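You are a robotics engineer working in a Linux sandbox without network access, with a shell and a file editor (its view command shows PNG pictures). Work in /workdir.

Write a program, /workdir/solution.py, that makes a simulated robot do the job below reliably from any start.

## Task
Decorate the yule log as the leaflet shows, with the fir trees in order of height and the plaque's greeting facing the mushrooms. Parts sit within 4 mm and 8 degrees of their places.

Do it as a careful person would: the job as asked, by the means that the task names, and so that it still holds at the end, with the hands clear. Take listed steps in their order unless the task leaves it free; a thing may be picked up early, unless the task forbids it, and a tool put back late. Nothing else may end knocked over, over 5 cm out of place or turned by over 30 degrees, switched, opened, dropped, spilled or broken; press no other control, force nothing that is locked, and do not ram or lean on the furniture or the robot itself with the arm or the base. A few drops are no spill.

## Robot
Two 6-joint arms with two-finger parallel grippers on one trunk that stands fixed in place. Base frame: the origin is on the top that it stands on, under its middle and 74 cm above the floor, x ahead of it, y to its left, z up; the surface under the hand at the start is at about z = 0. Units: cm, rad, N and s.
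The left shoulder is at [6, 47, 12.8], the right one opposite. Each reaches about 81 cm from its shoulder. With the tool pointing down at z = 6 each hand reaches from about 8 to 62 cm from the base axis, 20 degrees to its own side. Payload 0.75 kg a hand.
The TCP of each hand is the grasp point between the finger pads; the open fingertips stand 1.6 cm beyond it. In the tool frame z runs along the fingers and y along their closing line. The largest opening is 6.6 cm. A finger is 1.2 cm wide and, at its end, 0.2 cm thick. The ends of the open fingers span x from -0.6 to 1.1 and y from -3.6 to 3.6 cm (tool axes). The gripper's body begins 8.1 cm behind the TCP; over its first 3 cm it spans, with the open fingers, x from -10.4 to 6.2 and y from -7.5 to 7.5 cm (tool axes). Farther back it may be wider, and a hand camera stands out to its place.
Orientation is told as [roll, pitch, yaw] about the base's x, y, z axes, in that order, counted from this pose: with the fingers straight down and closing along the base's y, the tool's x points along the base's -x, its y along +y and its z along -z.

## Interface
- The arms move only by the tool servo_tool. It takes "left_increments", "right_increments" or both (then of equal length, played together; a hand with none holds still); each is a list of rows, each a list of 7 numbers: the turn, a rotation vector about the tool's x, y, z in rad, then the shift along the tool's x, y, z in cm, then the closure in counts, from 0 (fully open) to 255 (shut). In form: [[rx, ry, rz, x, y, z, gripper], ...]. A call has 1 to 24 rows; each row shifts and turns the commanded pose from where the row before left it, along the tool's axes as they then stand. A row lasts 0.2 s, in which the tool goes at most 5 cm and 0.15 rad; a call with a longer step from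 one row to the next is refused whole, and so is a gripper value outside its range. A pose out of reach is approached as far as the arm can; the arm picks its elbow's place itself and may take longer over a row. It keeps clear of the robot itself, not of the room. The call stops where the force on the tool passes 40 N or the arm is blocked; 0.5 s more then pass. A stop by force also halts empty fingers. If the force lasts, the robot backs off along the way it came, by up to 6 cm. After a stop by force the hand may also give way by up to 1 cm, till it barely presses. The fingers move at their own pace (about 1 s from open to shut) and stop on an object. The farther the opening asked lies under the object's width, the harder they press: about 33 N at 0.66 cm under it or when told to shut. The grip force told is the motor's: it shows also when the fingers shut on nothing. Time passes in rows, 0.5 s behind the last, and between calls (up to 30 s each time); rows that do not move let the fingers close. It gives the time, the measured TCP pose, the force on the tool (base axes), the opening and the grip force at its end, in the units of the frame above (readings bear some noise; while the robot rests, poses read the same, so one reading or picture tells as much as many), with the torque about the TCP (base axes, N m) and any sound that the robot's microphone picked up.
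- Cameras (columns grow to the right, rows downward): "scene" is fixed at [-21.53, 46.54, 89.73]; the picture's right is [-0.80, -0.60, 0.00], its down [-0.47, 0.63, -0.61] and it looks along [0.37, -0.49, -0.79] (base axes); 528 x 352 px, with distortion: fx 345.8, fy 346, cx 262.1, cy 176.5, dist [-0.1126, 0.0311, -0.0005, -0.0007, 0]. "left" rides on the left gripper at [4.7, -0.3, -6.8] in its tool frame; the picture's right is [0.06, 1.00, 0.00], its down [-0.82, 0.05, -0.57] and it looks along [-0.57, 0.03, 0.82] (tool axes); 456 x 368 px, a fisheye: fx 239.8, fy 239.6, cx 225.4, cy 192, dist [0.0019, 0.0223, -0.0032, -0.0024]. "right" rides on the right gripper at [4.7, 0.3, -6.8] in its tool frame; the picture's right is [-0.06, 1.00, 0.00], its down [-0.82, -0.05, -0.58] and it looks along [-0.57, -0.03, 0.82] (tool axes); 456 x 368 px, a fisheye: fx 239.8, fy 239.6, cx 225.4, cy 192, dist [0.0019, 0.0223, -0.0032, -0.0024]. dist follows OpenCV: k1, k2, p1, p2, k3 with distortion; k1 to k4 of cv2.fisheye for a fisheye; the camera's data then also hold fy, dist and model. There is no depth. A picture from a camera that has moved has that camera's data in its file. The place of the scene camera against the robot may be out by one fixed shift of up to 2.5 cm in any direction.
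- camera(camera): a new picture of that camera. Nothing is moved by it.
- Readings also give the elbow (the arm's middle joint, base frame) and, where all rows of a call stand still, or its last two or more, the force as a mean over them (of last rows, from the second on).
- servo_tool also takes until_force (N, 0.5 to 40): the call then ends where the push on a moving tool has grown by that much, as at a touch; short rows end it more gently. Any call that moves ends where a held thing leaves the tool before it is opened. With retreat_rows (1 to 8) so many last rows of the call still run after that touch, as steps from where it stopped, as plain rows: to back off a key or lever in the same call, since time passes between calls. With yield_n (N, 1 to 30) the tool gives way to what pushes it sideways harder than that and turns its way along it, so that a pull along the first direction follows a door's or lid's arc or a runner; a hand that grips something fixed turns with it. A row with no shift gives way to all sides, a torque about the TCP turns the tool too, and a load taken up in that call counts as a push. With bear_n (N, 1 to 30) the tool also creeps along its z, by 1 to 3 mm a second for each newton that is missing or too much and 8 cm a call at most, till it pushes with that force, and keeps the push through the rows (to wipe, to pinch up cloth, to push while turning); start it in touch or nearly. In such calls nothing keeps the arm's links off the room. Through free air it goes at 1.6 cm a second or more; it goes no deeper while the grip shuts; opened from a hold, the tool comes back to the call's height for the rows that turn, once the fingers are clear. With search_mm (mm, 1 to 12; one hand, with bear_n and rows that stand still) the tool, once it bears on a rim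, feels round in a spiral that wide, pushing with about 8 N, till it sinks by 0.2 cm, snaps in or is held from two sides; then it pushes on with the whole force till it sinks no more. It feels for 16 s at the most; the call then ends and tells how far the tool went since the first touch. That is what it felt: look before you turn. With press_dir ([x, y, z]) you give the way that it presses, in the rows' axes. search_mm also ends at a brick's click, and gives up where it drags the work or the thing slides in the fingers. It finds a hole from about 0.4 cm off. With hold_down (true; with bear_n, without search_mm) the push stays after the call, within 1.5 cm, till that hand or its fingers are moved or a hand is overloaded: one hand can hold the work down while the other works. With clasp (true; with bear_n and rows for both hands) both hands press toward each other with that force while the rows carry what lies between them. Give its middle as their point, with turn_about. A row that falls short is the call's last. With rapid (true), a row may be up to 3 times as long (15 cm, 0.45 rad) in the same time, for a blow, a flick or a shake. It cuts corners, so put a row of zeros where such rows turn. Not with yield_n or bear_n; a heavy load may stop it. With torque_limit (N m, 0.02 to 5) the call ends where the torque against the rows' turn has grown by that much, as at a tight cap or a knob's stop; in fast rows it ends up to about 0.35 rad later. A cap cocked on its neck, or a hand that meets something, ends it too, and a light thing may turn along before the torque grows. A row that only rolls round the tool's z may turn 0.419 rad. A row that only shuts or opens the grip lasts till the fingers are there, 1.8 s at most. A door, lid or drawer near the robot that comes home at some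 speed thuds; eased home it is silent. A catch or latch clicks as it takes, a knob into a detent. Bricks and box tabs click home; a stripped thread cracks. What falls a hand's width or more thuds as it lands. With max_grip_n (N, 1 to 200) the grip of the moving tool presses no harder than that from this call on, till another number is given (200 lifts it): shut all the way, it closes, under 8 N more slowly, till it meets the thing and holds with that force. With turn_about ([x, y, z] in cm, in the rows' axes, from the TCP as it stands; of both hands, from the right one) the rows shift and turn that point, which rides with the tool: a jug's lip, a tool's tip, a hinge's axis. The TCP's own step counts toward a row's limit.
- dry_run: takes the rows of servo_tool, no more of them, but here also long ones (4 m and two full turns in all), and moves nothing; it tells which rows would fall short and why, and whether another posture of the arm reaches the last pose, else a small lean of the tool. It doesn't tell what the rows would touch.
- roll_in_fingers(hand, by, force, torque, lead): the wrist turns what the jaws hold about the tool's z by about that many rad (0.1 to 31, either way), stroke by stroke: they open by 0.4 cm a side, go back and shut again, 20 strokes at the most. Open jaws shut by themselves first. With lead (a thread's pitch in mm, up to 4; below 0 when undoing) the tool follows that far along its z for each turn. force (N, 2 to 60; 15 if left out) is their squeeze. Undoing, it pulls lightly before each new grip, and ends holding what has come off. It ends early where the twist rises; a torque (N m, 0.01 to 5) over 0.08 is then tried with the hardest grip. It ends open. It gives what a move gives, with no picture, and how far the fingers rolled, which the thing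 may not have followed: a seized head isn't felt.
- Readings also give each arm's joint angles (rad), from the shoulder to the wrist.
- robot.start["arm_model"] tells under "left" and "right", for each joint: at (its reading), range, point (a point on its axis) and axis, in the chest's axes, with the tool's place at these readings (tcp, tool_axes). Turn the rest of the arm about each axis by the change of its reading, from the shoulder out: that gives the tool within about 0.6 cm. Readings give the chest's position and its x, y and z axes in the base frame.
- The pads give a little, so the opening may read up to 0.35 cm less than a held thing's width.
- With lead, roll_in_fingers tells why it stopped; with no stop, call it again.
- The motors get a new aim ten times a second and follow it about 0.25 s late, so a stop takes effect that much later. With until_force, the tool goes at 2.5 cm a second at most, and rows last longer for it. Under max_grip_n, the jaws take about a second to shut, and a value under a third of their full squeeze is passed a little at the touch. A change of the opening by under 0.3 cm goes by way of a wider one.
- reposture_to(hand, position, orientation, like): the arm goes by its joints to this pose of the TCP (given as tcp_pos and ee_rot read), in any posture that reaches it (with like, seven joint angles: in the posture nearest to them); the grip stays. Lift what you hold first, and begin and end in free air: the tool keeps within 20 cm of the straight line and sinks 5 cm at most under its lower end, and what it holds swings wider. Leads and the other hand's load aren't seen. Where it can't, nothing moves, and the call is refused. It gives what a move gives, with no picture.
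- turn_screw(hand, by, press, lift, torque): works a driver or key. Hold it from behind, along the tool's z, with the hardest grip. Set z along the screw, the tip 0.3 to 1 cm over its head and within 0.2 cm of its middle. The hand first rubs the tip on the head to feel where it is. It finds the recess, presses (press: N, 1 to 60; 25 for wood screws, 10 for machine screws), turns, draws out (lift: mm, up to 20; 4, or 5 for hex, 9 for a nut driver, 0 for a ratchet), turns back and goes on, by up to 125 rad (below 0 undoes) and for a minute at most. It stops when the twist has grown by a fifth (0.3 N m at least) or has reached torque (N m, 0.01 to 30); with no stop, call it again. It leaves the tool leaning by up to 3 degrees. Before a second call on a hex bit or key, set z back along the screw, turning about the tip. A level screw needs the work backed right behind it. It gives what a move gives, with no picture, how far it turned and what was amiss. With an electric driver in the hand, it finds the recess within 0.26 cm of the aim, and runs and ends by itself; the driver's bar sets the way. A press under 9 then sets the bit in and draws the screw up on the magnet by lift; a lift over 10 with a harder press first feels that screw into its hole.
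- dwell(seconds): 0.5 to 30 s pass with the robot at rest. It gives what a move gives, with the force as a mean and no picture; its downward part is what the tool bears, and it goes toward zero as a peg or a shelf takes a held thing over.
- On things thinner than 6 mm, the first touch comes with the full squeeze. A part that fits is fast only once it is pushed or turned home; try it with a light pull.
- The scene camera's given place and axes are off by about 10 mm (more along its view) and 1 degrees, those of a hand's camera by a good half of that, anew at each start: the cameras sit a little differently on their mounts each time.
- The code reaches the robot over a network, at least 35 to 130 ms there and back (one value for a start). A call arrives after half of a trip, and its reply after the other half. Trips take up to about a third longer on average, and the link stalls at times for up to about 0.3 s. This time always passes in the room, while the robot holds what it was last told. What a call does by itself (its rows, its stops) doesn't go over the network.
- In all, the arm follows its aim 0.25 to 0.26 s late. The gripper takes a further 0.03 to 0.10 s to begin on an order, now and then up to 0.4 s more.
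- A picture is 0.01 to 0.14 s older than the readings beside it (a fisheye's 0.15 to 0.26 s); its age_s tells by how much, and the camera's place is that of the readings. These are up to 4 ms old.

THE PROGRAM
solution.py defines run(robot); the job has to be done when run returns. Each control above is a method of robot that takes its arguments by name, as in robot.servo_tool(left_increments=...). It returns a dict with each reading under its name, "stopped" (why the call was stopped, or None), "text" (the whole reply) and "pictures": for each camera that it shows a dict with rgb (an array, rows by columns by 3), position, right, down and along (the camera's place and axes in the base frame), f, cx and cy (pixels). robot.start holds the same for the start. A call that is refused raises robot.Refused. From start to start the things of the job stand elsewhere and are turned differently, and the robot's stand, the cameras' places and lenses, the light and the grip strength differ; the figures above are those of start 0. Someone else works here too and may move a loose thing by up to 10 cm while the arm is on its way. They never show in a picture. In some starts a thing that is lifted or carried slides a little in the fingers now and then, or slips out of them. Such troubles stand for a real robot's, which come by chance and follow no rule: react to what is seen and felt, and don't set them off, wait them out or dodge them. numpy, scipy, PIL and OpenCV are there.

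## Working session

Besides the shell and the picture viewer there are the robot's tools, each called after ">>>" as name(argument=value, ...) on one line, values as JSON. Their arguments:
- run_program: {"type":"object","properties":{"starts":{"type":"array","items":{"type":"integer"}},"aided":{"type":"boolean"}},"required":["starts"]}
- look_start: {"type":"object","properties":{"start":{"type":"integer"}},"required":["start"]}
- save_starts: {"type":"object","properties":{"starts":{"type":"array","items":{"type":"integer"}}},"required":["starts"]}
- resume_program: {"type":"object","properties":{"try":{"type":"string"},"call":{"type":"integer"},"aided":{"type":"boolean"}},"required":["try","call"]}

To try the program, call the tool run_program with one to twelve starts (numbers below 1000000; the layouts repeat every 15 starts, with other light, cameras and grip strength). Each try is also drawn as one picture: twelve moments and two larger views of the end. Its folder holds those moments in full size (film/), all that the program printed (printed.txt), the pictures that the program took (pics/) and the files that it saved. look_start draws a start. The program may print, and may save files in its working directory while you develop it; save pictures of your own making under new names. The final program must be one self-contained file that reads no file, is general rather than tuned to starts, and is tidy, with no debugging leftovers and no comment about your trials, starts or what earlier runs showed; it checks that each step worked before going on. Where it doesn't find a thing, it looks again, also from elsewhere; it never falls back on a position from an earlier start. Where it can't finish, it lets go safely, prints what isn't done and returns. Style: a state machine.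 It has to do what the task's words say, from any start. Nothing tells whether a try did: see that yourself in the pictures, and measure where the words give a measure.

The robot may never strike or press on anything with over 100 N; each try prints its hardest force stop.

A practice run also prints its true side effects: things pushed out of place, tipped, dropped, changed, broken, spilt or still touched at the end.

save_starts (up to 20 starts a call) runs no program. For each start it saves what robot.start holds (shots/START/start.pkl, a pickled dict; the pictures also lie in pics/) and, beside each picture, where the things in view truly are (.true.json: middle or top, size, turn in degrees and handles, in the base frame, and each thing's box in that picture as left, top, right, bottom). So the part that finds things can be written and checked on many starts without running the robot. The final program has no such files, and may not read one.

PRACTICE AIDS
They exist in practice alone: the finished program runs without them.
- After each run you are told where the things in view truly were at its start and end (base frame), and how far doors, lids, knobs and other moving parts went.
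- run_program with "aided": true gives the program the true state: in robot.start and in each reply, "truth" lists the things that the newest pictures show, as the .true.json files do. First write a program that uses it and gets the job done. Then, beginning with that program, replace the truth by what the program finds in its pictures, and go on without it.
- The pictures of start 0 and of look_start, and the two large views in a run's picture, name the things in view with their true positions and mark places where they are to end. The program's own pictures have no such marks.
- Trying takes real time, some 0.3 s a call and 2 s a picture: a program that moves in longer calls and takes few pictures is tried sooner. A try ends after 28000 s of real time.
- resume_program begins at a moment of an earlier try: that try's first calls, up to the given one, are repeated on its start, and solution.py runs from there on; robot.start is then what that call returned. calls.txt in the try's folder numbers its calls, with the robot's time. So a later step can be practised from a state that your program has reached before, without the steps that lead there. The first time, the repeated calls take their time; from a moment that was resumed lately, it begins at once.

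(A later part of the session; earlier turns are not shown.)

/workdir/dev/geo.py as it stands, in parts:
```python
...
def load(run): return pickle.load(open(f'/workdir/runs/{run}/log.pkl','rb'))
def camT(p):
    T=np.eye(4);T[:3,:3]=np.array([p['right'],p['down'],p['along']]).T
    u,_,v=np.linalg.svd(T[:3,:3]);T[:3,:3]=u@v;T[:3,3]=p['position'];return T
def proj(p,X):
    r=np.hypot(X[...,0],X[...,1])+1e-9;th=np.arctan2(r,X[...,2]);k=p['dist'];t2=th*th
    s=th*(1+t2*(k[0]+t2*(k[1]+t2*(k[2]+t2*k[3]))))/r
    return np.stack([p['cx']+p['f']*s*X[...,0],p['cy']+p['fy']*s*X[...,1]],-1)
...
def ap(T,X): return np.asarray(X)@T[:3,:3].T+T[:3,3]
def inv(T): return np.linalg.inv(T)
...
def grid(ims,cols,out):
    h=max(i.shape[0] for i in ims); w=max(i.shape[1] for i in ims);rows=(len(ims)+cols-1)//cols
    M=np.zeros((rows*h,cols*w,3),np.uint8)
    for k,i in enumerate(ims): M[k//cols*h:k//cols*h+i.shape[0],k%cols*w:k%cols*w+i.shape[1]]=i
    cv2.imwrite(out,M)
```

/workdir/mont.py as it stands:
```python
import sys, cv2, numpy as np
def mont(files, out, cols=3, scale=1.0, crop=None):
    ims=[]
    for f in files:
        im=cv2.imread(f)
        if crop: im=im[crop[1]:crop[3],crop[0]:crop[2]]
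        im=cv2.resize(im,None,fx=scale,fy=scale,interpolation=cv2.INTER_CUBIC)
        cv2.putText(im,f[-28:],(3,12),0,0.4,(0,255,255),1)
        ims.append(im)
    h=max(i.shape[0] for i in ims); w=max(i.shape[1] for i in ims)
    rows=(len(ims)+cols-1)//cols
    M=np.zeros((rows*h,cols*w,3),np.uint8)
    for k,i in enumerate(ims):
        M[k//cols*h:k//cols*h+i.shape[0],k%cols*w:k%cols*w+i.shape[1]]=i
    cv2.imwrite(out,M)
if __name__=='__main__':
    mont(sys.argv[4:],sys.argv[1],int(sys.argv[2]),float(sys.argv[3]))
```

>>> run_program(starts=[0,1,2,3,4,5,6,7,8,9,10,11], aided=true)

```text
start 0: the program ran to its end; ended at 59 s after 36 calls; force stops 0; side effects: none; picture: runs/007_start0/film.png
truly, at the start (base frame, cm): chocolate end plate middle [20.1, 35.7, 4.6], turned -55.0 degrees; chocolate end plate middle [23.2, 31.1, 4.6], turned -55.0 degrees; greeting plaque middle [26.4, 26.6, 2.7], turned 35.0 degrees; tall fir tree middle [26.6, -35.3, 4.8], turned 81.0 degrees; medium fir tree middle [25.6, -41.9, 4.3], turned 81.0 degrees; small fir tree middle [27.6, -28.8, 3.9], turned 81.0 degrees; mushroom stem middle [0.4, 20.5, 1.7], turned 91.0 degrees; mushroom cap middle [3.6, -23.5, 0.9], turned 105.0 degrees; mushroom stem middle [11.6, 25.3, 1.7], turned 114.0 degrees; mushroom cap middle [16.9, -22.5, 0.9], turned 101.0 degrees; mushroom stem middle [2.6, 16.5, 1.7], turned 102.0 degrees; mushroom cap middle [2.9, -34.5, 0.9], turned 72.0 degrees; yule log leaflet middle [34.6, -2.1, 14.5], turned -90.0 degrees; yule log middle [16.5, -2.2, 3.8], turned -90.0 degrees; tree block middle [26.6, -35.3, 1.5], turned -99.0 degrees; chocolate rack middle [23.2, 31.1, 0.9], turned -55.0 degrees
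truly, at the end (base frame, cm): chocolate end plate middle [20.1, 35.7, 4.6], turned -55.0 degrees; chocolate end plate middle [23.2, 31.1, 4.6], turned -55.0 degrees; greeting plaque middle [26.4, 26.6, 2.7], turned 35.0 degrees; tall fir tree middle [26.6, -35.3, 4.8], turned 81.0 degrees; medium fir tree middle [25.6, -41.9, 4.3], turned 81.0 degrees; small fir tree middle [27.6, -28.8, 3.9], turned 81.0 degrees; mushroom stem middle [0.4, 20.5, 1.7], turned 91.0 degrees; mushroom cap middle [3.6, -23.5, 0.9], turned 105.0 degrees; mushroom stem middle [11.6, 25.3, 1.7], turned 114.0 degrees; mushroom cap middle [16.9, -22.5, 0.9], turned 101.0 degrees; mushroom stem middle [2.6, 16.5, 1.7], turned 102.0 degrees; mushroom cap middle [2.9, -34.5, 0.9], turned 72.0 degrees; chocolate rack middle [23.2, 31.1, 0.9], turned -55.0 degrees; tree block middle [26.6, -35.3, 1.5], turned -99.0 degrees; yule log middle [16.5, -2.2, 3.8], turned -90.0 degrees; yule log leaflet middle [34.6, -2.1, 14.5], turned -90.0 degrees

start 1: the program ran to its end; ended at 58 s after 36 calls; force stops 0; side effects: none; picture: runs/007_start1/film.png
truly, at the start (base frame, cm): chocolate end plate middle [27.1, 35.0, 4.6], turned -76.0 degrees; chocolate end plate middle [28.5, 29.7, 4.6], turned -76.0 degrees; greeting plaque middle [29.8, 24.3, 2.7], turned 14.0 degrees; tall fir tree middle [28.0, -36.1, 4.8], turned 114.0 degrees; medium fir tree middle [30.7, -42.1, 4.3], turned 114.0 degrees; small fir tree middle [25.3, -30.1, 3.9], turned 114.0 degrees; mushroom stem middle [18.8, 32.4, 1.7], turned 119.0 degrees; mushroom cap middle [22.5, -22.3, 0.9], turned 91.0 degrees; mushroom stem middle [0.7, 27.3, 1.7], turned 123.0 degrees; mushroom cap middle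 [10.8, -23.7, 0.9], turned 91.0 degrees; mushroom stem middle [16.9, 19.1, 1.7], turned 90.0 degrees; mushroom cap middle [11.2, -32.2, 0.9], turned 112.0 degrees; yule log leaflet middle [35.2, -2.6, 14.5], turned -90.0 degrees; yule log middle [16.5, -2.2, 3.8], turned -90.0 degrees; chocolate rack middle [28.5, 29.7, 0.9], turned -76.0 degrees; tree block middle [28.0, -36.1, 1.5], turned -66.0 degrees
truly, at the end (base frame, cm): chocolate end plate middle [27.1, 35.0, 4.6], turned -76.0 degrees; chocolate end plate middle [28.5, 29.7, 4.6], turned -76.0 degrees; greeting plaque middle [29.8, 24.3, 2.7], turned 14.0 degrees; tall fir tree middle [28.0, -36.1, 4.8], turned 114.0 degrees; medium fir tree middle [30.7, -42.1, 4.3], turned 114.0 degrees; small fir tree middle [25.3, -30.1, 3.9], turned 114.0 degrees; mushroom stem middle [18.8, 32.4, 1.7], turned 119.0 degrees; mushroom cap middle [22.5, -22.3, 0.9], turned 91.0 degrees; mushroom stem middle [0.7, 27.3, 1.7], turned 123.0 degrees; mushroom cap middle [10.8, -23.7, 0.9], turned 91.0 degrees; mushroom stem middle [16.9, 19.1, 1.7], turned 90.0 degrees; mushroom cap middle [11.2, -32.2, 0.9], turned 112.0 degrees; chocolate rack middle [28.5, 29.7, 0.9], turned -76.0 degrees; tree block middle [28.0, -36.1, 1.5], turned -66.0 degrees; yule log middle [16.5, -2.2, 3.8], turned -90.0 degrees; yule log leaflet middle [35.2, -2.6, 14.5], turned -90.0 degrees

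start 2: the program ran to its end; ended at 58 s after 36 calls; force stops 0; side effects: none; picture: runs/007_start2/film.png
truly, at the start (base frame, cm): chocolate end plate middle [17.2, 30.7, 4.6], turned -84.0 degrees; chocolate end plate middle [17.8, 25.2, 4.6], turned -84.0 degrees; greeting plaque middle [18.5, 19.7, 2.7], turned 6.0 degrees; tall fir tree middle [25.6, -36.2, 4.8], turned 69.0 degrees; medium fir tree middle [23.3, -42.3, 4.3], turned 69.0 degrees; small fir tree middle [28.0, -30.0, 3.9], turned 69.0 degrees; mushroom stem middle [1.1, 22.3, 1.7], turned 116.0 degrees; mushroom cap middle [11.6, -22.5, 0.9], turned 89.0 degrees; mushroom stem middle [4.9, 28.8, 1.7], turned 110.0 degrees; mushroom cap middle [10.2, -31.1, 0.9], turned 109.0 degrees; mushroom stem middle [1.7, 11.7, 1.7], turned 85.0 degrees; mushroom cap middle [4.2, -31.7, 0.9], turned 69.0 degrees; yule log leaflet middle [36.8, 0.6, 14.5], turned -91.0 degrees; yule log middle [16.5, -2.2, 3.8], turned -90.0 degrees; chocolate rack middle [17.8, 25.2, 0.9], turned -84.0 degrees; tree block middle [25.6, -36.2, 1.5], turned -111.0 degrees
truly, at the end (base frame, cm): chocolate end plate middle [17.2, 30.7, 4.6], turned -84.0 degrees; chocolate end plate middle [17.8, 25.2, 4.6], turned -84.0 degrees; greeting plaque middle [18.5, 19.7, 2.7], turned 6.0 degrees; tall fir tree middle [25.6, -36.2, 4.8], turned 69.0 degrees; medium fir tree middle [23.3, -42.3, 4.3], turned 69.0 degrees; small fir tree middle [28.0, -30.0, 3.9], turned 69.0 degrees; mushroom stem middle [1.1, 22.3, 1.7], turned 116.0 degrees; mushroom cap middle [11.6, -22.5, 0.9], turned 89.0 degrees; mushroom stem middle [4.9, 28.8, 1.7], turned 110.0 degrees; mushroom cap middle [10.2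, -31.1, 0.9], turned 109.0 degrees; mushroom stem middle [1.7, 11.7, 1.7], turned 85.0 degrees; mushroom cap middle [4.2, -31.7, 0.9], turned 69.0 degrees; chocolate rack middle [17.8, 25.2, 0.9], turned -84.0 degrees; tree block middle [25.6, -36.2, 1.5], turned -111.0 degrees; yule log middle [16.5, -2.2, 3.8], turned -90.0 degrees; yule log leaflet middle [36.8, 0.6, 14.5], turned -91.0 degrees

start 3: the program ran to its end; ended at 59 s after 36 calls; force stops 0; side effects: none; picture: runs/007_start3/film.png
truly, at the start (base frame, cm): chocolate end plate middle [26.2, 36.7, 4.6], turned -69.0 degrees; chocolate end plate middle [28.2, 31.5, 4.6], turned -69.0 degrees; greeting plaque middle [30.2, 26.4, 2.7], turned 21.0 degrees; tall fir tree middle [20.0, -30.9, 4.8], turned 76.0 degrees; medium fir tree middle [18.3, -37.2, 4.3], turned 76.0 degrees; small fir tree middle [21.6, -24.5, 3.9], turned 76.0 degrees; mushroom stem middle [1.2, 30.7, 1.7], turned 54.0 degrees; mushroom cap middle [7.6, -19.1, 0.9], turned 126.0 degrees; mushroom stem middle [13.8, 24.5, 1.7], turned 68.0 degrees; mushroom cap middle [7.4, -26.2, 0.9], turned 77.0 degrees; mushroom stem middle [4.2, 19.5, 1.7], turned 120.0 degrees; mushroom cap middle [-0.1, -30.8, 0.9], turned 75.0 degrees; chocolate rack middle [28.2, 31.5, 0.9], turned -69.0 degrees; yule log leaflet middle [35.9, -3.6, 14.5], turned -93.0 degrees; tree block middle [20.0, -30.9, 1.5], turned -104.0 degrees; yule log middle [16.5, 2.8, 3.8], turned -90.0 degrees
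truly, at the end (base frame, cm): chocolate end plate middle [26.2, 36.7, 4.6], turned -69.0 degrees; chocolate end plate middle [28.2, 31.5, 4.6], turned -69.0 degrees; greeting plaque middle [30.2, 26.4, 2.7], turned 21.0 degrees; tall fir tree middle [20.0, -30.9, 4.8], turned 76.0 degrees; medium fir tree middle [18.3, -37.2, 4.3], turned 76.0 degrees; small fir tree middle [21.6, -24.5, 3.9], turned 76.0 degrees; mushroom stem middle [1.2, 30.7, 1.7], turned 54.0 degrees; mushroom cap middle [7.6, -19.1, 0.9], turned 126.0 degrees; mushroom stem middle [13.8, 24.5, 1.7], turned 68.0 degrees; mushroom cap middle [7.4, -26.2, 0.9], turned 77.0 degrees; mushroom stem middle [4.2, 19.5, 1.7], turned 120.0 degrees; mushroom cap middle [-0.1, -30.8, 0.9], turned 75.0 degrees; tree block middle [20.0, -30.9, 1.5], turned -104.0 degrees; chocolate rack middle [28.2, 31.5, 0.9], turned -69.0 degrees; yule log middle [16.5, 2.8, 3.8], turned -90.0 degrees; yule log leaflet middle [35.9, -3.6, 14.5], turned -93.0 degrees

start 4: the program ran to its end; ended at 58 s after 36 calls; force stops 0; side effects: none; picture: runs/007_start4/film.png
truly, at the start (base frame, cm): chocolate end plate middle [18.2, 32.7, 4.6], turned -82.0 degrees; chocolate end plate middle [19.0, 27.3, 4.6], turned -82.0 degrees; greeting plaque middle [19.8, 21.8, 2.7], turned 8.0 degrees; tall fir tree middle [22.5, -34.3, 4.8], turned 80.0 degrees; medium fir tree middle [21.4, -40.8, 4.3], turned 80.0 degrees; small fir tree middle [23.6, -27.8, 3.9], turned 80.0 degrees; mushroom stem middle [9.9, 31.8, 1.7], turned 64.0 degrees; mushroom cap middle [13.7, -23.9, 0.9], turned 108.0 degrees; mushroom stem middle [3.5, 27.3, 1.7], turned 90.0 degrees; mushroom cap middle [4.3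, -31.9, 0.9], turned 52.0 degrees; mushroom stem middle [2.2, 8.0, 1.7], turned 103.0 degrees; mushroom cap middle [11.0, -30.1, 0.9], turned 93.0 degrees; yule log leaflet middle [36.2, 1.4, 14.5], turned -92.0 degrees; yule log middle [16.5, -2.2, 3.8], turned -90.0 degrees; chocolate rack middle [19.0, 27.3, 0.9], turned -82.0 degrees; tree block middle [22.5, -34.3, 1.5], turned -100.0 degrees
truly, at the end (base frame, cm): chocolate end plate middle [18.2, 32.7, 4.6], turned -82.0 degrees; chocolate end plate middle [19.0, 27.3, 4.6], turned -82.0 degrees; greeting plaque middle [19.8, 21.8, 2.7], turned 8.0 degrees; tall fir tree middle [22.5, -34.3, 4.8], turned 80.0 degrees; medium fir tree middle [21.4, -40.8, 4.3], turned 80.0 degrees; small fir tree middle [23.6, -27.8, 3.9], turned 80.0 degrees; mushroom stem middle [9.9, 31.8, 1.7], turned 64.0 degrees; mushroom cap middle [13.7, -23.9, 0.9], turned 108.0 degrees; mushroom stem middle [3.5, 27.3, 1.7], turned 90.0 degrees; mushroom cap middle [4.3, -31.9, 0.9], turned 52.0 degrees; mushroom stem middle [2.2, 8.0, 1.7], turned 103.0 degrees; mushroom cap middle [11.0, -30.1, 0.9], turned 93.0 degrees; chocolate rack middle [19.0, 27.3, 0.9], turned -82.0 degrees; tree block middle [22.5, -34.3, 1.5], turned -100.0 degrees; yule log middle [16.5, -2.2, 3.8], turned -90.0 degrees; yule log leaflet middle [36.2, 1.4, 14.5], turned -92.0 degrees

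start 5: the program ran to its end; ended at 58 s after 36 calls; force stops 0; side effects: none; picture: runs/007_start5/film.png
truly, at the start (base frame, cm): chocolate end plate middle [16.5, 32.6, 4.6], turned -79.0 degrees; chocolate end plate middle [17.6, 27.2, 4.6], turned -79.0 degrees; greeting plaque middle [18.6, 21.8, 2.7], turned 11.0 degrees; tall fir tree middle [25.0, -34.8, 4.8], turned 68.0 degrees; medium fir tree middle [22.6, -40.9, 4.3], turned 68.0 degrees; small fir tree middle [27.5, -28.7, 3.9], turned 68.0 degrees; mushroom stem middle [2.0, 29.9, 1.7], turned 93.0 degrees; mushroom cap middle [14.7, -22.5, 0.9], turned 128.0 degrees; mushroom stem middle [2.8, 25.3, 1.7], turned 99.0 degrees; mushroom cap middle [7.0, -32.2, 0.9], turned 87.0 degrees; mushroom stem middle [4.0, 17.6, 1.7], turned 94.0 degrees; mushroom cap middle [14.2, -35.0, 0.9], turned 99.0 degrees; yule log leaflet middle [34.6, -1.6, 14.5], turned -89.0 degrees; yule log middle [16.5, -2.2, 3.8], turned -90.0 degrees; tree block middle [25.0, -34.8, 1.5], turned -112.0 degrees; chocolate rack middle [17.6, 27.2, 0.9], turned -79.0 degrees
truly, at the end (base frame, cm): chocolate end plate middle [16.5, 32.6, 4.6], turned -79.0 degrees; chocolate end plate middle [17.6, 27.2, 4.6], turned -79.0 degrees; greeting plaque middle [18.6, 21.8, 2.7], turned 11.0 degrees; tall fir tree middle [25.0, -34.8, 4.8], turned 68.0 degrees; medium fir tree middle [22.6, -40.9, 4.3], turned 68.0 degrees; small fir tree middle [27.5, -28.7, 3.9], turned 68.0 degrees; mushroom stem middle [2.0, 29.9, 1.7], turned 93.0 degrees; mushroom cap middle [14.7, -22.5, 0.9], turned 128.0 degrees; mushroom stem middle [2.8, 25.3, 1.7], turned 99.0 degrees; mushroom cap middle [7.0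, -32.2, 0.9], turned 87.0 degrees; mushroom stem middle [4.0, 17.6, 1.7], turned 94.0 degrees; mushroom cap middle [14.2, -35.0, 0.9], turned 99.0 degrees; chocolate rack middle [17.6, 27.2, 0.9], turned -79.0 degrees; tree block middle [25.0, -34.8, 1.5], turned -112.0 degrees; yule log middle [16.5, -2.2, 3.8], turned -90.0 degrees; yule log leaflet middle [34.6, -1.6, 14.5], turned -89.0 degrees

start 6: the program ran to its end; ended at 57 s after 36 calls; force stops 0; side effects: none; picture: runs/007_start6/film.png
truly, at the start (base frame, cm): chocolate end plate middle [29.2, 37.7, 4.6], turned -59.0 degrees; chocolate end plate middle [32.0, 33.0, 4.6], turned -59.0 degrees; greeting plaque middle [34.8, 28.2, 2.7], turned 31.0 degrees; tall fir tree middle [20.0, -31.4, 4.8], turned 83.0 degrees; medium fir tree middle [19.2, -38.0, 4.3], turned 83.0 degrees; small fir tree middle [20.8, -24.9, 3.9], turned 83.0 degrees; mushroom stem middle [17.8, 29.9, 1.7], turned 65.0 degrees; mushroom cap middle [3.6, -13.4, 0.9], turned 72.0 degrees; mushroom stem middle [0.9, 32.1, 1.7], turned 96.0 degrees; mushroom cap middle [5.9, -23.8, 0.9], turned 127.0 degrees; mushroom stem middle [1.9, 20.0, 1.7], turned 119.0 degrees; mushroom cap middle [-0.3, -31.3, 0.9], turned 122.0 degrees; yule log leaflet middle [32.9, 0.5, 14.5], turned -90.0 degrees; chocolate rack middle [32.0, 33.0, 0.9], turned -59.0 degrees; yule log middle [16.5, 2.8, 3.8], turned -90.0 degrees; tree block middle [20.0, -31.4, 1.5], turned -97.0 degrees
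truly, at the end (base frame, cm): chocolate end plate middle [29.2, 37.7, 4.6], turned -59.0 degrees; chocolate end plate middle [32.0, 33.0, 4.6], turned -59.0 degrees; greeting plaque middle [34.8, 28.2, 2.7], turned 31.0 degrees; tall fir tree middle [20.0, -31.4, 4.8], turned 83.0 degrees; medium fir tree middle [19.2, -38.0, 4.3], turned 83.0 degrees; small fir tree middle [20.8, -24.9, 3.9], turned 83.0 degrees; mushroom stem middle [17.8, 29.9, 1.7], turned 65.0 degrees; mushroom cap middle [3.6, -13.4, 0.9], turned 72.0 degrees; mushroom stem middle [0.9, 32.1, 1.7], turned 96.0 degrees; mushroom cap middle [5.9, -23.8, 0.9], turned 127.0 degrees; mushroom stem middle [1.9, 20.0, 1.7], turned 119.0 degrees; mushroom cap middle [-0.3, -31.3, 0.9], turned 122.0 degrees; tree block middle [20.0, -31.4, 1.5], turned -97.0 degrees; chocolate rack middle [32.0, 33.0, 0.9], turned -59.0 degrees; yule log middle [16.5, 2.8, 3.8], turned -90.0 degrees; yule log leaflet middle [32.9, 0.5, 14.5], turned -90.0 degrees

start 7: the program ran to its end; ended at 59 s after 36 calls; force stops 0; side effects: none; picture: runs/007_start7/film.png
truly, at the start (base frame, cm): chocolate end plate middle [17.7, 37.2, 4.6], turned -93.0 degrees; chocolate end plate middle [17.4, 31.7, 4.6], turned -93.0 degrees; greeting plaque middle [17.1, 26.2, 2.7], turned -3.0 degrees; tall fir tree middle [20.2, -31.2, 4.8], turned 104.0 degrees; medium fir tree middle [21.8, -37.6, 4.3], turned 104.0 degrees; small fir tree middle [18.6, -24.8, 3.9], turned 104.0 degrees; mushroom stem middle [-0.5, 20.9, 1.7], turned 126.0 degrees; mushroom cap middle [4.1, -17.2, 0.9], turned 68.0 degrees; mushroom stem middle [9.0, 27.8, 1.7], turned 121.0 degrees; mushroom cap middle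 [10.9, -32.7, 0.9], turned 52.0 degrees; mushroom stem middle [9.1, 21.5, 1.7], turned 118.0 degrees; mushroom cap middle [2.4, -34.3, 0.9], turned 88.0 degrees; yule log leaflet middle [36.2, -8.0, 14.5], turned -88.0 degrees; yule log middle [16.5, -2.2, 3.8], turned -90.0 degrees; tree block middle [20.2, -31.2, 1.5], turned -76.0 degrees; chocolate rack middle [17.4, 31.7, 0.9], turned -93.0 degrees
truly, at the end (base frame, cm): chocolate end plate middle [17.7, 37.2, 4.6], turned -93.0 degrees; chocolate end plate middle [17.4, 31.7, 4.6], turned -93.0 degrees; greeting plaque middle [17.1, 26.2, 2.7], turned -3.0 degrees; tall fir tree middle [20.2, -31.2, 4.8], turned 104.0 degrees; medium fir tree middle [21.8, -37.6, 4.3], turned 104.0 degrees; small fir tree middle [18.6, -24.8, 3.9], turned 104.0 degrees; mushroom stem middle [-0.5, 20.9, 1.7], turned 126.0 degrees; mushroom cap middle [4.1, -17.2, 0.9], turned 68.0 degrees; mushroom stem middle [9.0, 27.8, 1.7], turned 121.0 degrees; mushroom cap middle [10.9, -32.7, 0.9], turned 52.0 degrees; mushroom stem middle [9.1, 21.5, 1.7], turned 118.0 degrees; mushroom cap middle [2.4, -34.3, 0.9], turned 88.0 degrees; chocolate rack middle [17.4, 31.7, 0.9], turned -93.0 degrees; tree block middle [20.2, -31.2, 1.5], turned -76.0 degrees; yule log leaflet middle [36.2, -8.0, 14.5], turned -88.0 degrees; yule log middle [16.5, -2.2, 3.8], turned -90.0 degrees

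start 8: the program ran to its end; ended at 58 s after 36 calls; force stops 0; side effects: none; picture: runs/007_start8/film.png
truly, at the start (base frame, cm): chocolate end plate middle [20.2, 37.1, 4.6], turned -92.0 degrees; chocolate end plate middle [20.0, 31.6, 4.6], turned -92.0 degrees; greeting plaque middle [19.7, 26.1, 2.7], turned -2.0 degrees; tall fir tree middle [22.3, -30.2, 4.8], turned 80.0 degrees; medium fir tree middle [21.2, -36.8, 4.3], turned 80.0 degrees; small fir tree middle [23.4, -23.7, 3.9], turned 80.0 degrees; mushroom stem middle [0.5, 25.3, 1.7], turned 59.0 degrees; mushroom cap middle [13.1, -22.7, 0.9], turned 122.0 degrees; mushroom stem middle [3.6, 30.7, 1.7], turned 76.0 degrees; mushroom cap middle [8.6, -33.9, 0.9], turned 94.0 degrees; mushroom stem middle [1.5, 18.2, 1.7], turned 126.0 degrees; mushroom cap middle [1.2, -29.4, 0.9], turned 107.0 degrees; yule log leaflet middle [34.5, 2.7, 14.5], turned -87.0 degrees; tree block middle [22.3, -30.2, 1.5], turned -100.0 degrees; yule log middle [16.5, -2.2, 3.8], turned -90.0 degrees; chocolate rack middle [20.0, 31.6, 0.9], turned -92.0 degrees
truly, at the end (base frame, cm): chocolate end plate middle [20.2, 37.1, 4.6], turned -92.0 degrees; chocolate end plate middle [20.0, 31.6, 4.6], turned -92.0 degrees; greeting plaque middle [19.7, 26.1, 2.7], turned -2.0 degrees; tall fir tree middle [22.3, -30.2, 4.8], turned 80.0 degrees; medium fir tree middle [21.2, -36.8, 4.3], turned 80.0 degrees; small fir tree middle [23.4, -23.7, 3.9], turned 80.0 degrees; mushroom stem middle [0.5, 25.3, 1.7], turned 59.0 degrees; mushroom cap middle [13.1, -22.7, 0.9], turned 122.0 degrees; mushroom stem middle [3.6, 30.7, 1.7], turned 76.0 degrees; mushroom cap middle [8.6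, -33.9, 0.9], turned 94.0 degrees; mushroom stem middle [1.5, 18.2, 1.7], turned 126.0 degrees; mushroom cap middle [1.2, -29.4, 0.9], turned 107.0 degrees; chocolate rack middle [20.0, 31.6, 0.9], turned -92.0 degrees; tree block middle [22.3, -30.2, 1.5], turned -100.0 degrees; yule log middle [16.5, -2.2, 3.8], turned -90.0 degrees; yule log leaflet middle [34.5, 2.7, 14.5], turned -87.0 degrees

start 9: the program ran to its end; ended at 59 s after 36 calls; force stops 0; side effects: none; picture: runs/007_start9/film.png
truly, at the start (base frame, cm): chocolate end plate middle [28.7, 30.7, 4.6], turned -69.0 degrees; chocolate end plate middle [30.7, 25.6, 4.6], turned -69.0 degrees; greeting plaque middle [32.6, 20.5, 2.7], turned 21.0 degrees; tall fir tree middle [21.6, -31.7, 4.8], turned 92.0 degrees; medium fir tree middle [21.8, -38.3, 4.3], turned 92.0 degrees; small fir tree middle [21.4, -25.1, 3.9], turned 92.0 degrees; mushroom stem middle [0.3, 32.1, 1.7], turned 94.0 degrees; mushroom cap middle [2.0, -19.2, 0.9], turned 87.0 degrees; mushroom stem middle [15.7, 23.4, 1.7], turned 85.0 degrees; mushroom cap middle [10.3, -33.0, 0.9], turned 121.0 degrees; mushroom stem middle [3.0, 19.6, 1.7], turned 96.0 degrees; mushroom cap middle [0.4, -29.8, 0.9], turned 112.0 degrees; yule log leaflet middle [34.3, -9.8, 14.5], turned -87.0 degrees; chocolate rack middle [30.7, 25.6, 0.9], turned -69.0 degrees; tree block middle [21.6, -31.7, 1.5], turned -88.0 degrees; yule log middle [16.5, -2.2, 3.8], turned -90.0 degrees
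truly, at the end (base frame, cm): chocolate end plate middle [28.7, 30.7, 4.6], turned -69.0 degrees; chocolate end plate middle [30.7, 25.6, 4.6], turned -69.0 degrees; greeting plaque middle [32.6, 20.5, 2.7], turned 21.0 degrees; tall fir tree middle [21.6, -31.7, 4.8], turned 92.0 degrees; medium fir tree middle [21.8, -38.3, 4.3], turned 92.0 degrees; small fir tree middle [21.4, -25.1, 3.9], turned 92.0 degrees; mushroom stem middle [0.3, 32.1, 1.7], turned 94.0 degrees; mushroom cap middle [2.0, -19.2, 0.9], turned 87.0 degrees; mushroom stem middle [15.7, 23.4, 1.7], turned 85.0 degrees; mushroom cap middle [10.3, -33.0, 0.9], turned 121.0 degrees; mushroom stem middle [3.0, 19.6, 1.7], turned 96.0 degrees; mushroom cap middle [0.4, -29.8, 0.9], turned 112.0 degrees; tree block middle [21.6, -31.7, 1.5], turned -88.0 degrees; chocolate rack middle [30.7, 25.6, 0.9], turned -69.0 degrees; yule log leaflet middle [34.3, -9.8, 14.5], turned -87.0 degrees; yule log middle [16.5, -2.2, 3.8], turned -90.0 degrees

start 10: the program ran to its end; ended at 61 s after 36 calls; force stops 0; side effects: none; picture: runs/007_start10/film.png
truly, at the start (base frame, cm): chocolate end plate middle [16.1, 32.0, 4.6], turned -90.0 degrees; chocolate end plate middle [16.1, 26.5, 4.6], turned -90.0 degrees; greeting plaque middle [16.2, 21.0, 2.7], turned 0.0 degrees; tall fir tree middle [19.9, -32.5, 4.8], turned 90.0 degrees; medium fir tree middle [19.8, -39.1, 4.3], turned 90.0 degrees; small fir tree middle [19.9, -25.9, 3.9], turned 90.0 degrees; mushroom stem middle [5.8, 31.3, 1.7], turned 111.0 degrees; mushroom cap middle [2.1, -17.8, 0.9], turned 110.0 degrees; mushroom stem middle [1.1, 18.9, 1.7], turned 78.0 degrees; mushroom cap middle [2.4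, -30.3, 0.9], turned 60.0 degrees; mushroom stem middle [2.0, 8.3, 1.7], turned 123.0 degrees; mushroom cap middle [11.1, -34.8, 0.9], turned 94.0 degrees; yule log leaflet middle [35.4, 1.6, 14.5], turned -90.0 degrees; yule log middle [16.5, -2.2, 3.8], turned -90.0 degrees; tree block middle [19.9, -32.5, 1.5], turned -90.0 degrees; chocolate rack middle [16.1, 26.5, 0.9], turned -90.0 degrees
truly, at the end (base frame, cm): chocolate end plate middle [16.1, 32.0, 4.6], turned -90.0 degrees; chocolate end plate middle [16.1, 26.5, 4.6], turned -90.0 degrees; greeting plaque middle [16.2, 21.0, 2.7], turned 0.0 degrees; tall fir tree middle [19.9, -32.5, 4.8], turned 90.0 degrees; medium fir tree middle [19.8, -39.1, 4.3], turned 90.0 degrees; small fir tree middle [19.9, -25.9, 3.9], turned 90.0 degrees; mushroom stem middle [5.8, 31.3, 1.7], turned 111.0 degrees; mushroom cap middle [2.1, -17.8, 0.9], turned 110.0 degrees; mushroom stem middle [1.1, 18.9, 1.7], turned 78.0 degrees; mushroom cap middle [2.4, -30.3, 0.9], turned 60.0 degrees; mushroom stem middle [2.0, 8.3, 1.7], turned 123.0 degrees; mushroom cap middle [11.1, -34.8, 0.9], turned 94.0 degrees; chocolate rack middle [16.1, 26.5, 0.9], turned -90.0 degrees; tree block middle [19.9, -32.5, 1.5], turned -90.0 degrees; yule log middle [16.5, -2.2, 3.8], turned -90.0 degrees; yule log leaflet middle [35.4, 1.6, 14.5], turned -90.0 degrees

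start 11: the program ran to its end; ended at 57 s after 36 calls; force stops 0; side effects: none; picture: runs/007_start11/film.png
truly, at the start (base frame, cm): chocolate end plate middle [16.8, 35.2, 4.6], turned -72.0 degrees; chocolate end plate middle [18.4, 29.9, 4.6], turned -72.0 degrees; greeting plaque middle [20.1, 24.7, 2.7], turned 18.0 degrees; tall fir tree middle [20.1, -31.7, 4.8], turned 85.0 degrees; medium fir tree middle [19.5, -38.3, 4.3], turned 85.0 degrees; small fir tree middle [20.7, -25.1, 3.9], turned 85.0 degrees; mushroom stem middle [2.5, 32.4, 1.7], turned 69.0 degrees; mushroom cap middle [3.9, -24.3, 0.9], turned 110.0 degrees; mushroom stem middle [7.8, 26.6, 1.7], turned 62.0 degrees; mushroom cap middle [10.0, -29.1, 0.9], turned 120.0 degrees; mushroom stem middle [5.0, 13.8, 1.7], turned 128.0 degrees; mushroom cap middle [0.1, -34.2, 0.9], turned 65.0 degrees; yule log leaflet middle [34.0, -7.8, 14.5], turned -92.0 degrees; chocolate rack middle [18.4, 29.9, 0.9], turned -72.0 degrees; yule log middle [16.5, -2.2, 3.8], turned -90.0 degrees; tree block middle [20.1, -31.7, 1.5], turned -95.0 degrees
truly, at the end (base frame, cm): chocolate end plate middle [16.8, 35.2, 4.6], turned -72.0 degrees; chocolate end plate middle [18.4, 29.9, 4.6], turned -72.0 degrees; greeting plaque middle [20.1, 24.7, 2.7], turned 18.0 degrees; tall fir tree middle [20.1, -31.7, 4.8], turned 85.0 degrees; medium fir tree middle [19.5, -38.3, 4.3], turned 85.0 degrees; small fir tree middle [20.7, -25.1, 3.9], turned 85.0 degrees; mushroom stem middle [2.5, 32.4, 1.7], turned 69.0 degrees; mushroom cap middle [3.9, -24.3, 0.9], turned 110.0 degrees; mushroom stem middle [7.8, 26.6, 1.7], turned 62.0 degrees; mushroom cap middle [10.0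, -29.1, 0.9], turned 120.0 degrees; mushroom stem middle [5.0, 13.8, 1.7], turned 128.0 degrees; mushroom cap middle [0.1, -34.2, 0.9], turned 65.0 degrees; tree block middle [20.1, -31.7, 1.5], turned -95.0 degrees; chocolate rack middle [18.4, 29.9, 0.9], turned -72.0 degrees; yule log leaflet middle [34.0, -7.8, 14.5], turned -92.0 degrees; yule log middle [16.5, -2.2, 3.8], turned -90.0 degrees
```

```bash
cd /workdir; python3 mont.py view/a.png 4 1 $(ls runs/007_start1/pics/0*_{left,right}.png | grep -v 000_)
```

```text
(no output)
```

View /workdir/view/a.png

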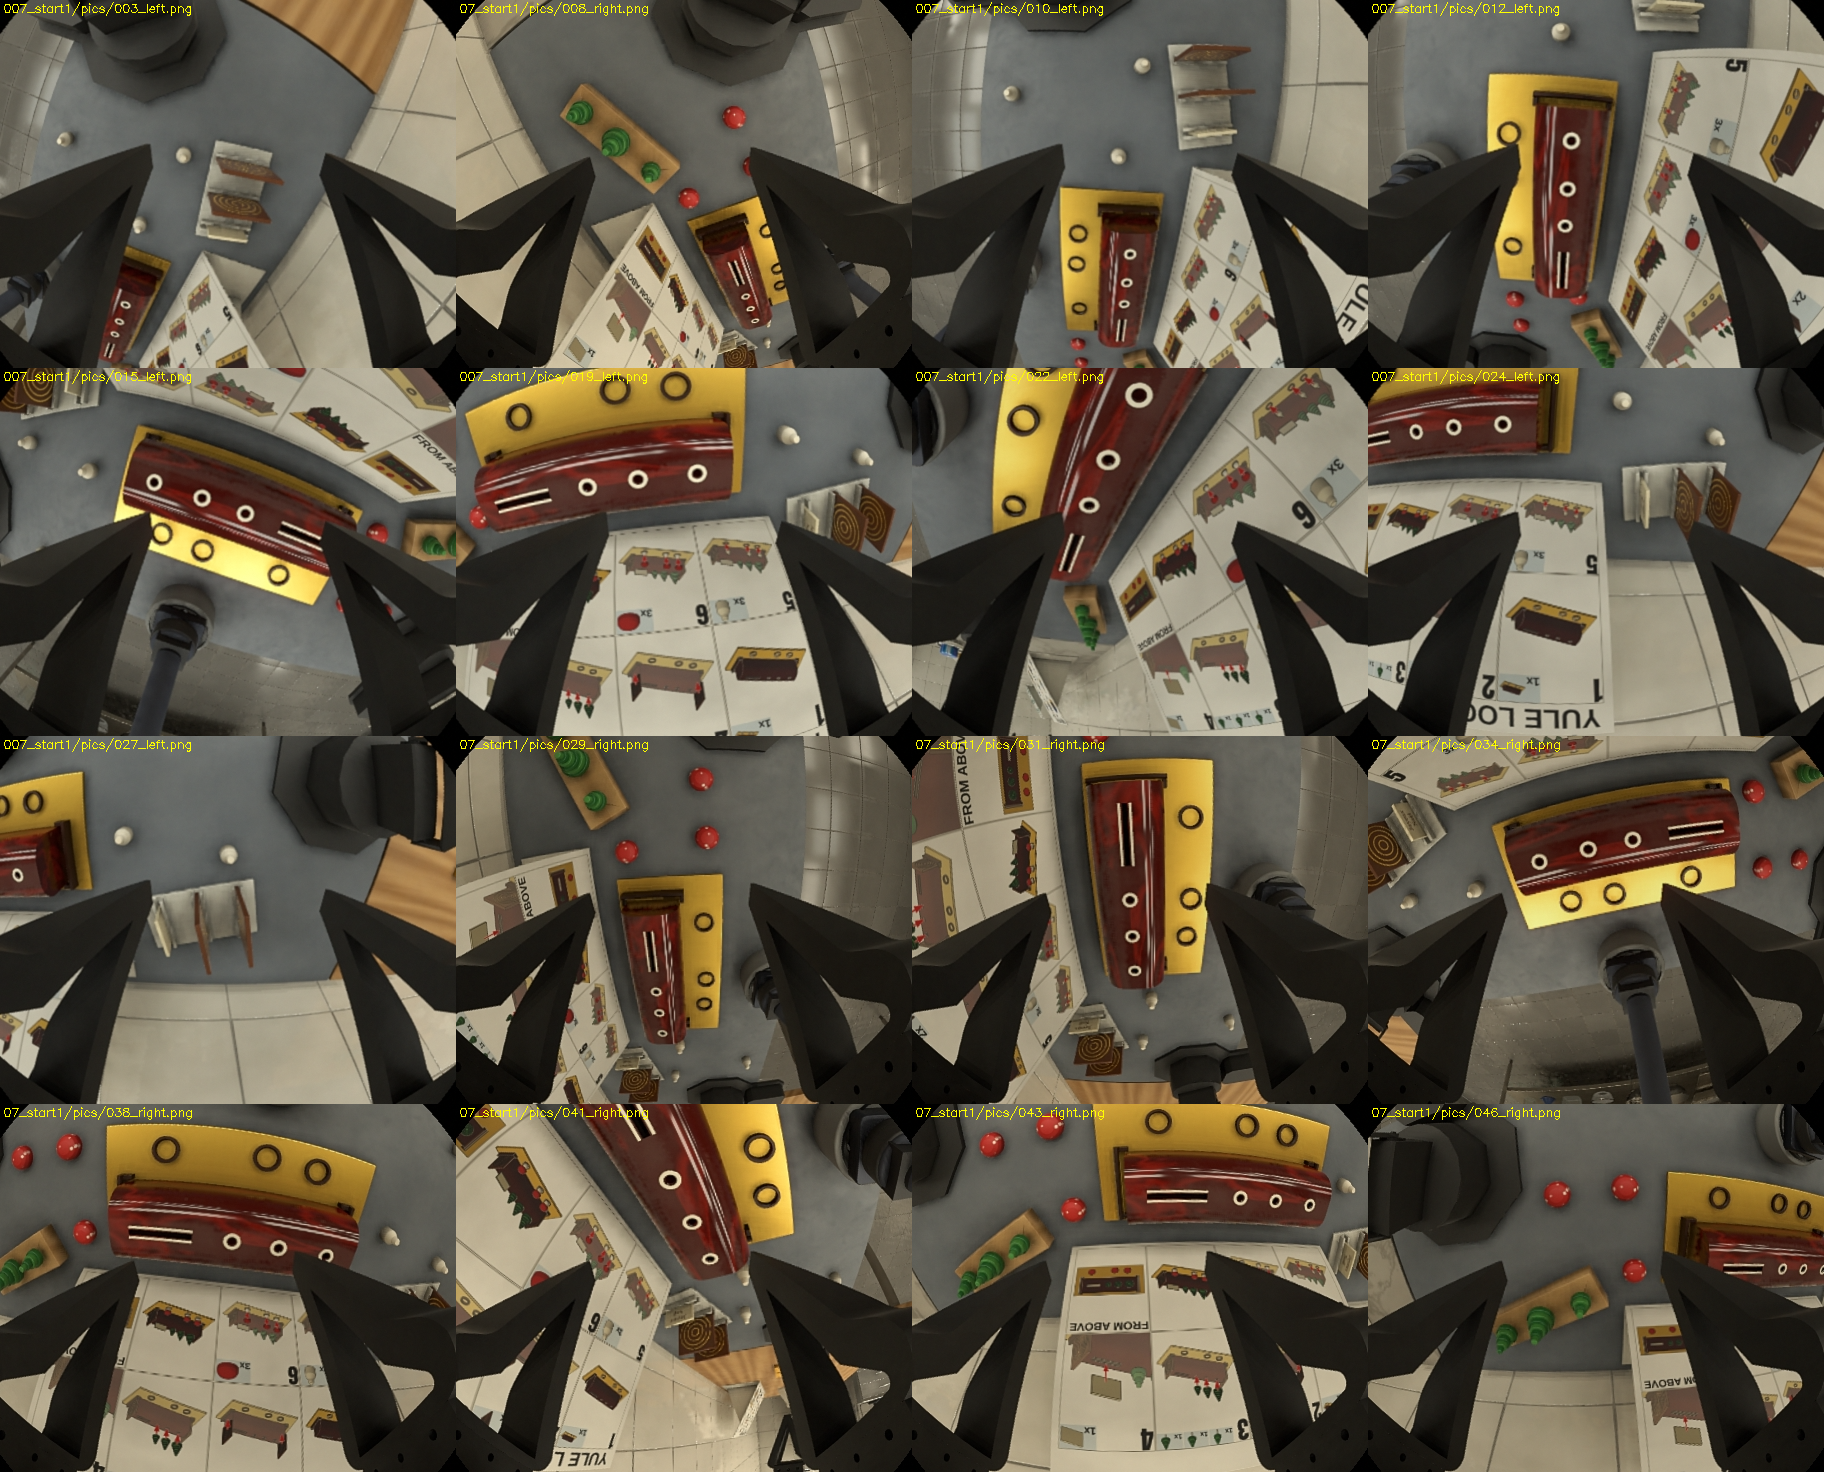

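```bash
cd /workdir; python3 - <<'E'
import pickle,cv2,numpy as np,sys
sys.path.insert(0,'dev')
from geo import grid
ims=[]
for s in range(12):
    st,L=pickle.load(open(f'runs/007_start{s}/log.pkl','rb'))
    for k in (2,9):
        t,c,r,l=L[k];im=np.ascontiguousarray(r['pictures'][c]['rgb'][:250,50:406,::-1]);cv2.putText(im,f'{s}{c[0]}',(3,14),0,.5,(0,255,255));ims.append(im)
grid(ims,6,'view/a.png')
E
```

```text
(no output)
```

View /workdir/view/a.png

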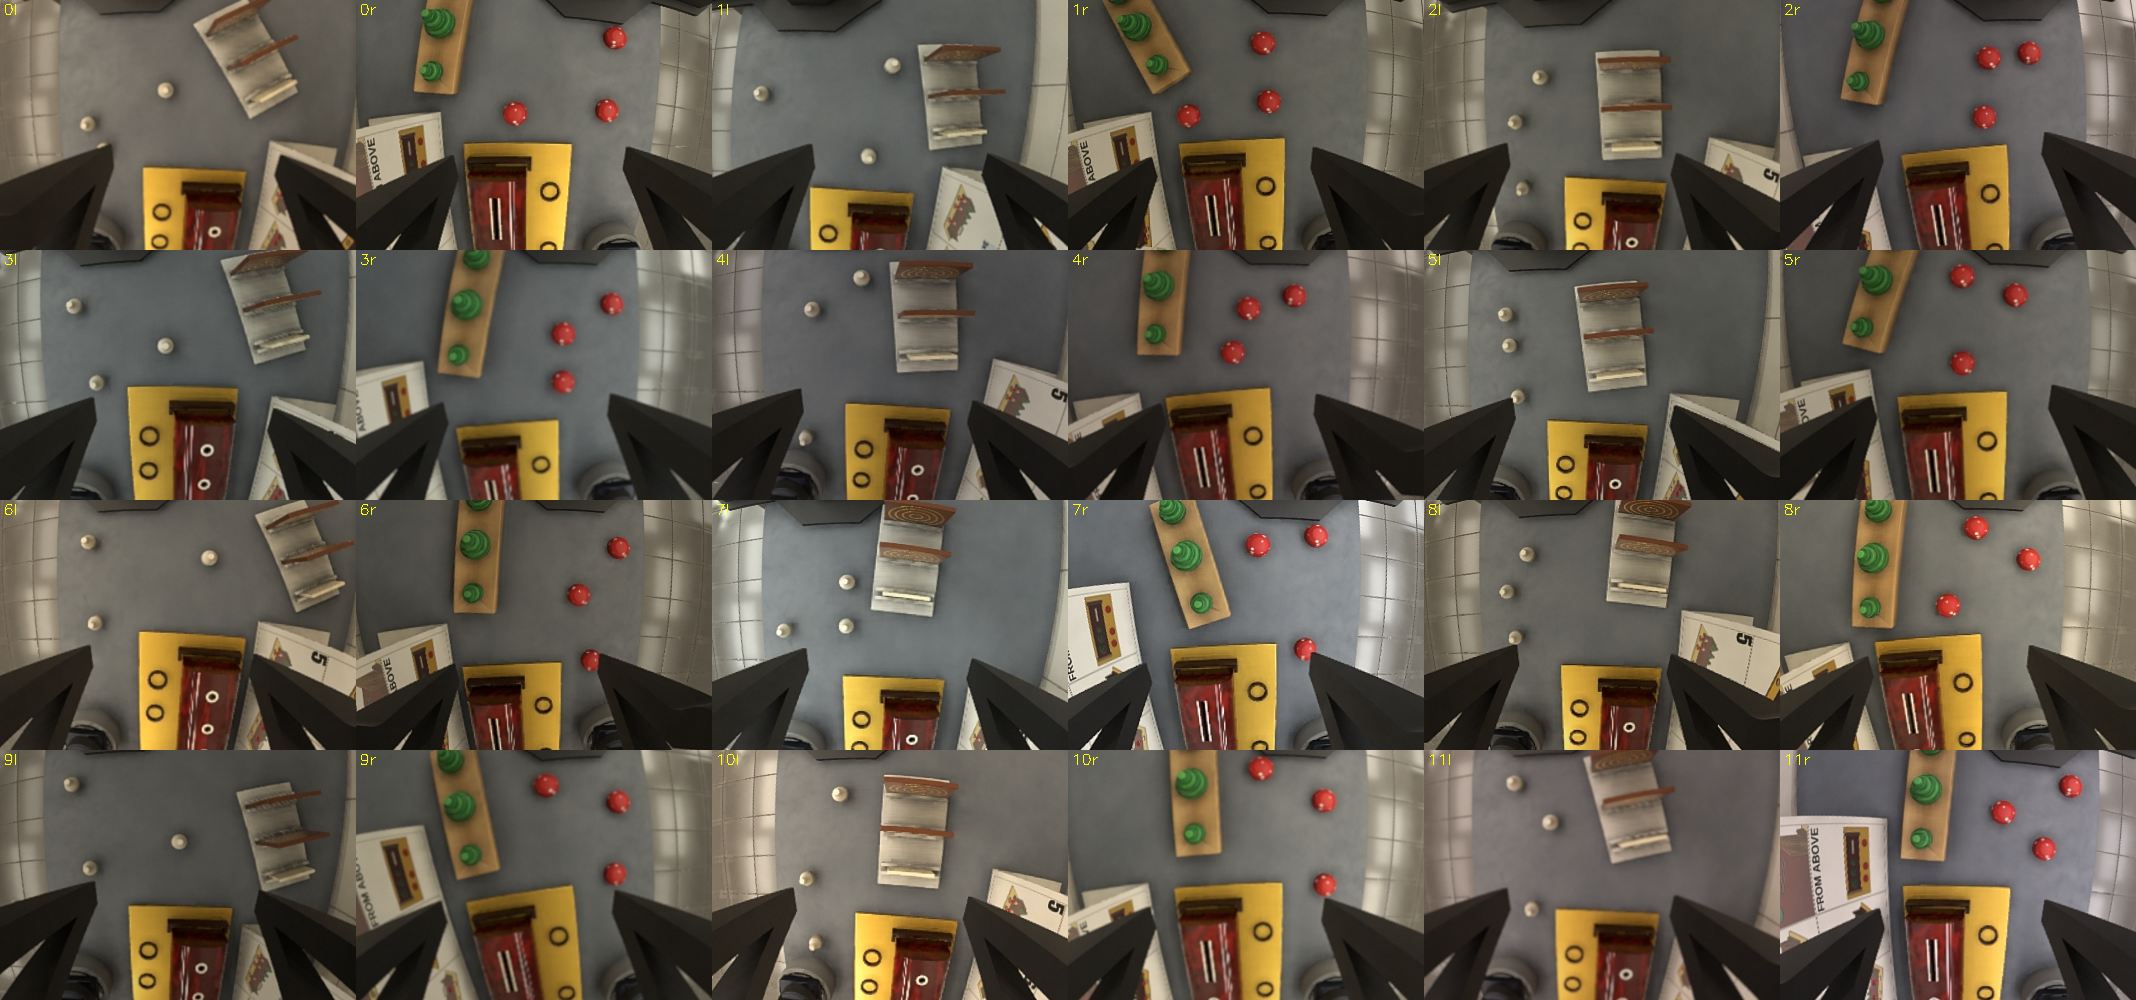

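```bash
cd /workdir; python3 - <<'E'
import pickle,cv2,numpy as np,sys
sys.path.insert(0,'dev')
from geo import *
np.set_printoptions(precision=0,suppress=True,linewidth=200)
for s in (1,4,7):
    st,L=pickle.load(open(f'runs/007_start{s}/log.pkl','rb'))
    for cam in('left','right'):
        out=[]
        for t,c,r,l in L:
            if c!=cam: continue
            p=r['pictures'][c];T=camT(p);f=p['rgb'].astype(float)
            X=np.array([[x,y,0] for x in(5,6,7) for y in((5,7,9,11) if c=='left' else (-11,-9,-7))]);uv=proj(p,ap(inv(T),X)).astype(int)
            ok=(uv[:,0]>0)&(uv[:,0]<456)&(uv[:,1]>0)&(uv[:,1]<150)
            out.append(f"{np.median(f[uv[ok,1],uv[ok,0]],0) if ok.sum()>3 else '-'}|{f.mean():.0f}|{f[225:240,30:50].mean((0,1))}")
        print(s,cam,' '.join(out))
print({k:v for k,v in p.items() if k!='rgb'})
E
```

```text
1 left -|88|[31. 29. 24.] -|91|[30. 29. 24.] [234. 198.  84.]|88|[30. 28. 24.] -|80|[26. 24. 20.] [212. 170.  62.]|97|[34. 33. 29.] -|91|[27. 26. 21.] -|91|[29. 28. 24.] [135. 119.  67.]|86|[31. 29. 25.]
1 right -|84|[29. 27. 21.] -|71|[25. 23. 18.] [91. 89. 81.]|74|[27. 25. 20.] -|66|[27. 24. 18.] [90. 89. 82.]|78|[30. 28. 22.] -|91|[32. 29. 23.] -|87|[35. 32. 25.] [83. 81. 75.]|67|[29. 26. 20.]
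4 left -|76|[32. 30. 27.] -|73|[33. 30. 26.] [82. 82. 82.]|78|[36. 33. 29.] -|65|[31. 28. 25.] [88. 88. 88.]|85|[36. 34. 32.] -|86|[36. 33. 30.] -|78|[33. 28. 25.] [80. 79. 80.]|80|[46. 43. 39.]
4 right -|69|[20. 18. 15.] -|68|[23. 21. 18.] [89. 86. 84.]|72|[24. 21. 19.] -|61|[22. 19. 15.] [89. 87. 84.]|74|[28. 25. 22.] -|77|[25. 22. 19.] -|76|[29. 25. 21.] [84. 81. 79.]|72|[30. 26. 23.]
7 left -|95|[37. 35. 31.] -|103|[39. 38. 33.] [134. 138. 136.]|108|[41. 39. 35.] -|83|[30. 29. 25.] [108. 112. 112.]|101|[38. 37. 33.] -|103|[34. 32. 28.] -|102|[36. 35. 31.] [119. 124. 124.]|98|[38. 37. 33.]
7 right -|105|[39. 38. 35.] -|103|[42. 41. 39.] [133. 136. 140.]|110|[45. 43. 40.] -|90|[41. 39. 36.] [134. 138. 140.]|110|[43. 41. 39.] -|111|[40. 39. 37.] -|112|[42. 40. 38.] [118. 122. 126.]|98|[42. 41. 38.]
{'position': array([  8., -28.,  32.]), 'right': array([0., 1., 0.]), 'down': array([ 1., -0.,  1.]), 'along': array([ 1., -0., -1.]), 'f': 239.8, 'cx': 225.4, 'cy': 192.0, 'fy': 239.6, 'dist': array([ 0.,  0., -0., -0.]), 'model': 'fisheye', 'age_s': 0.235}
```

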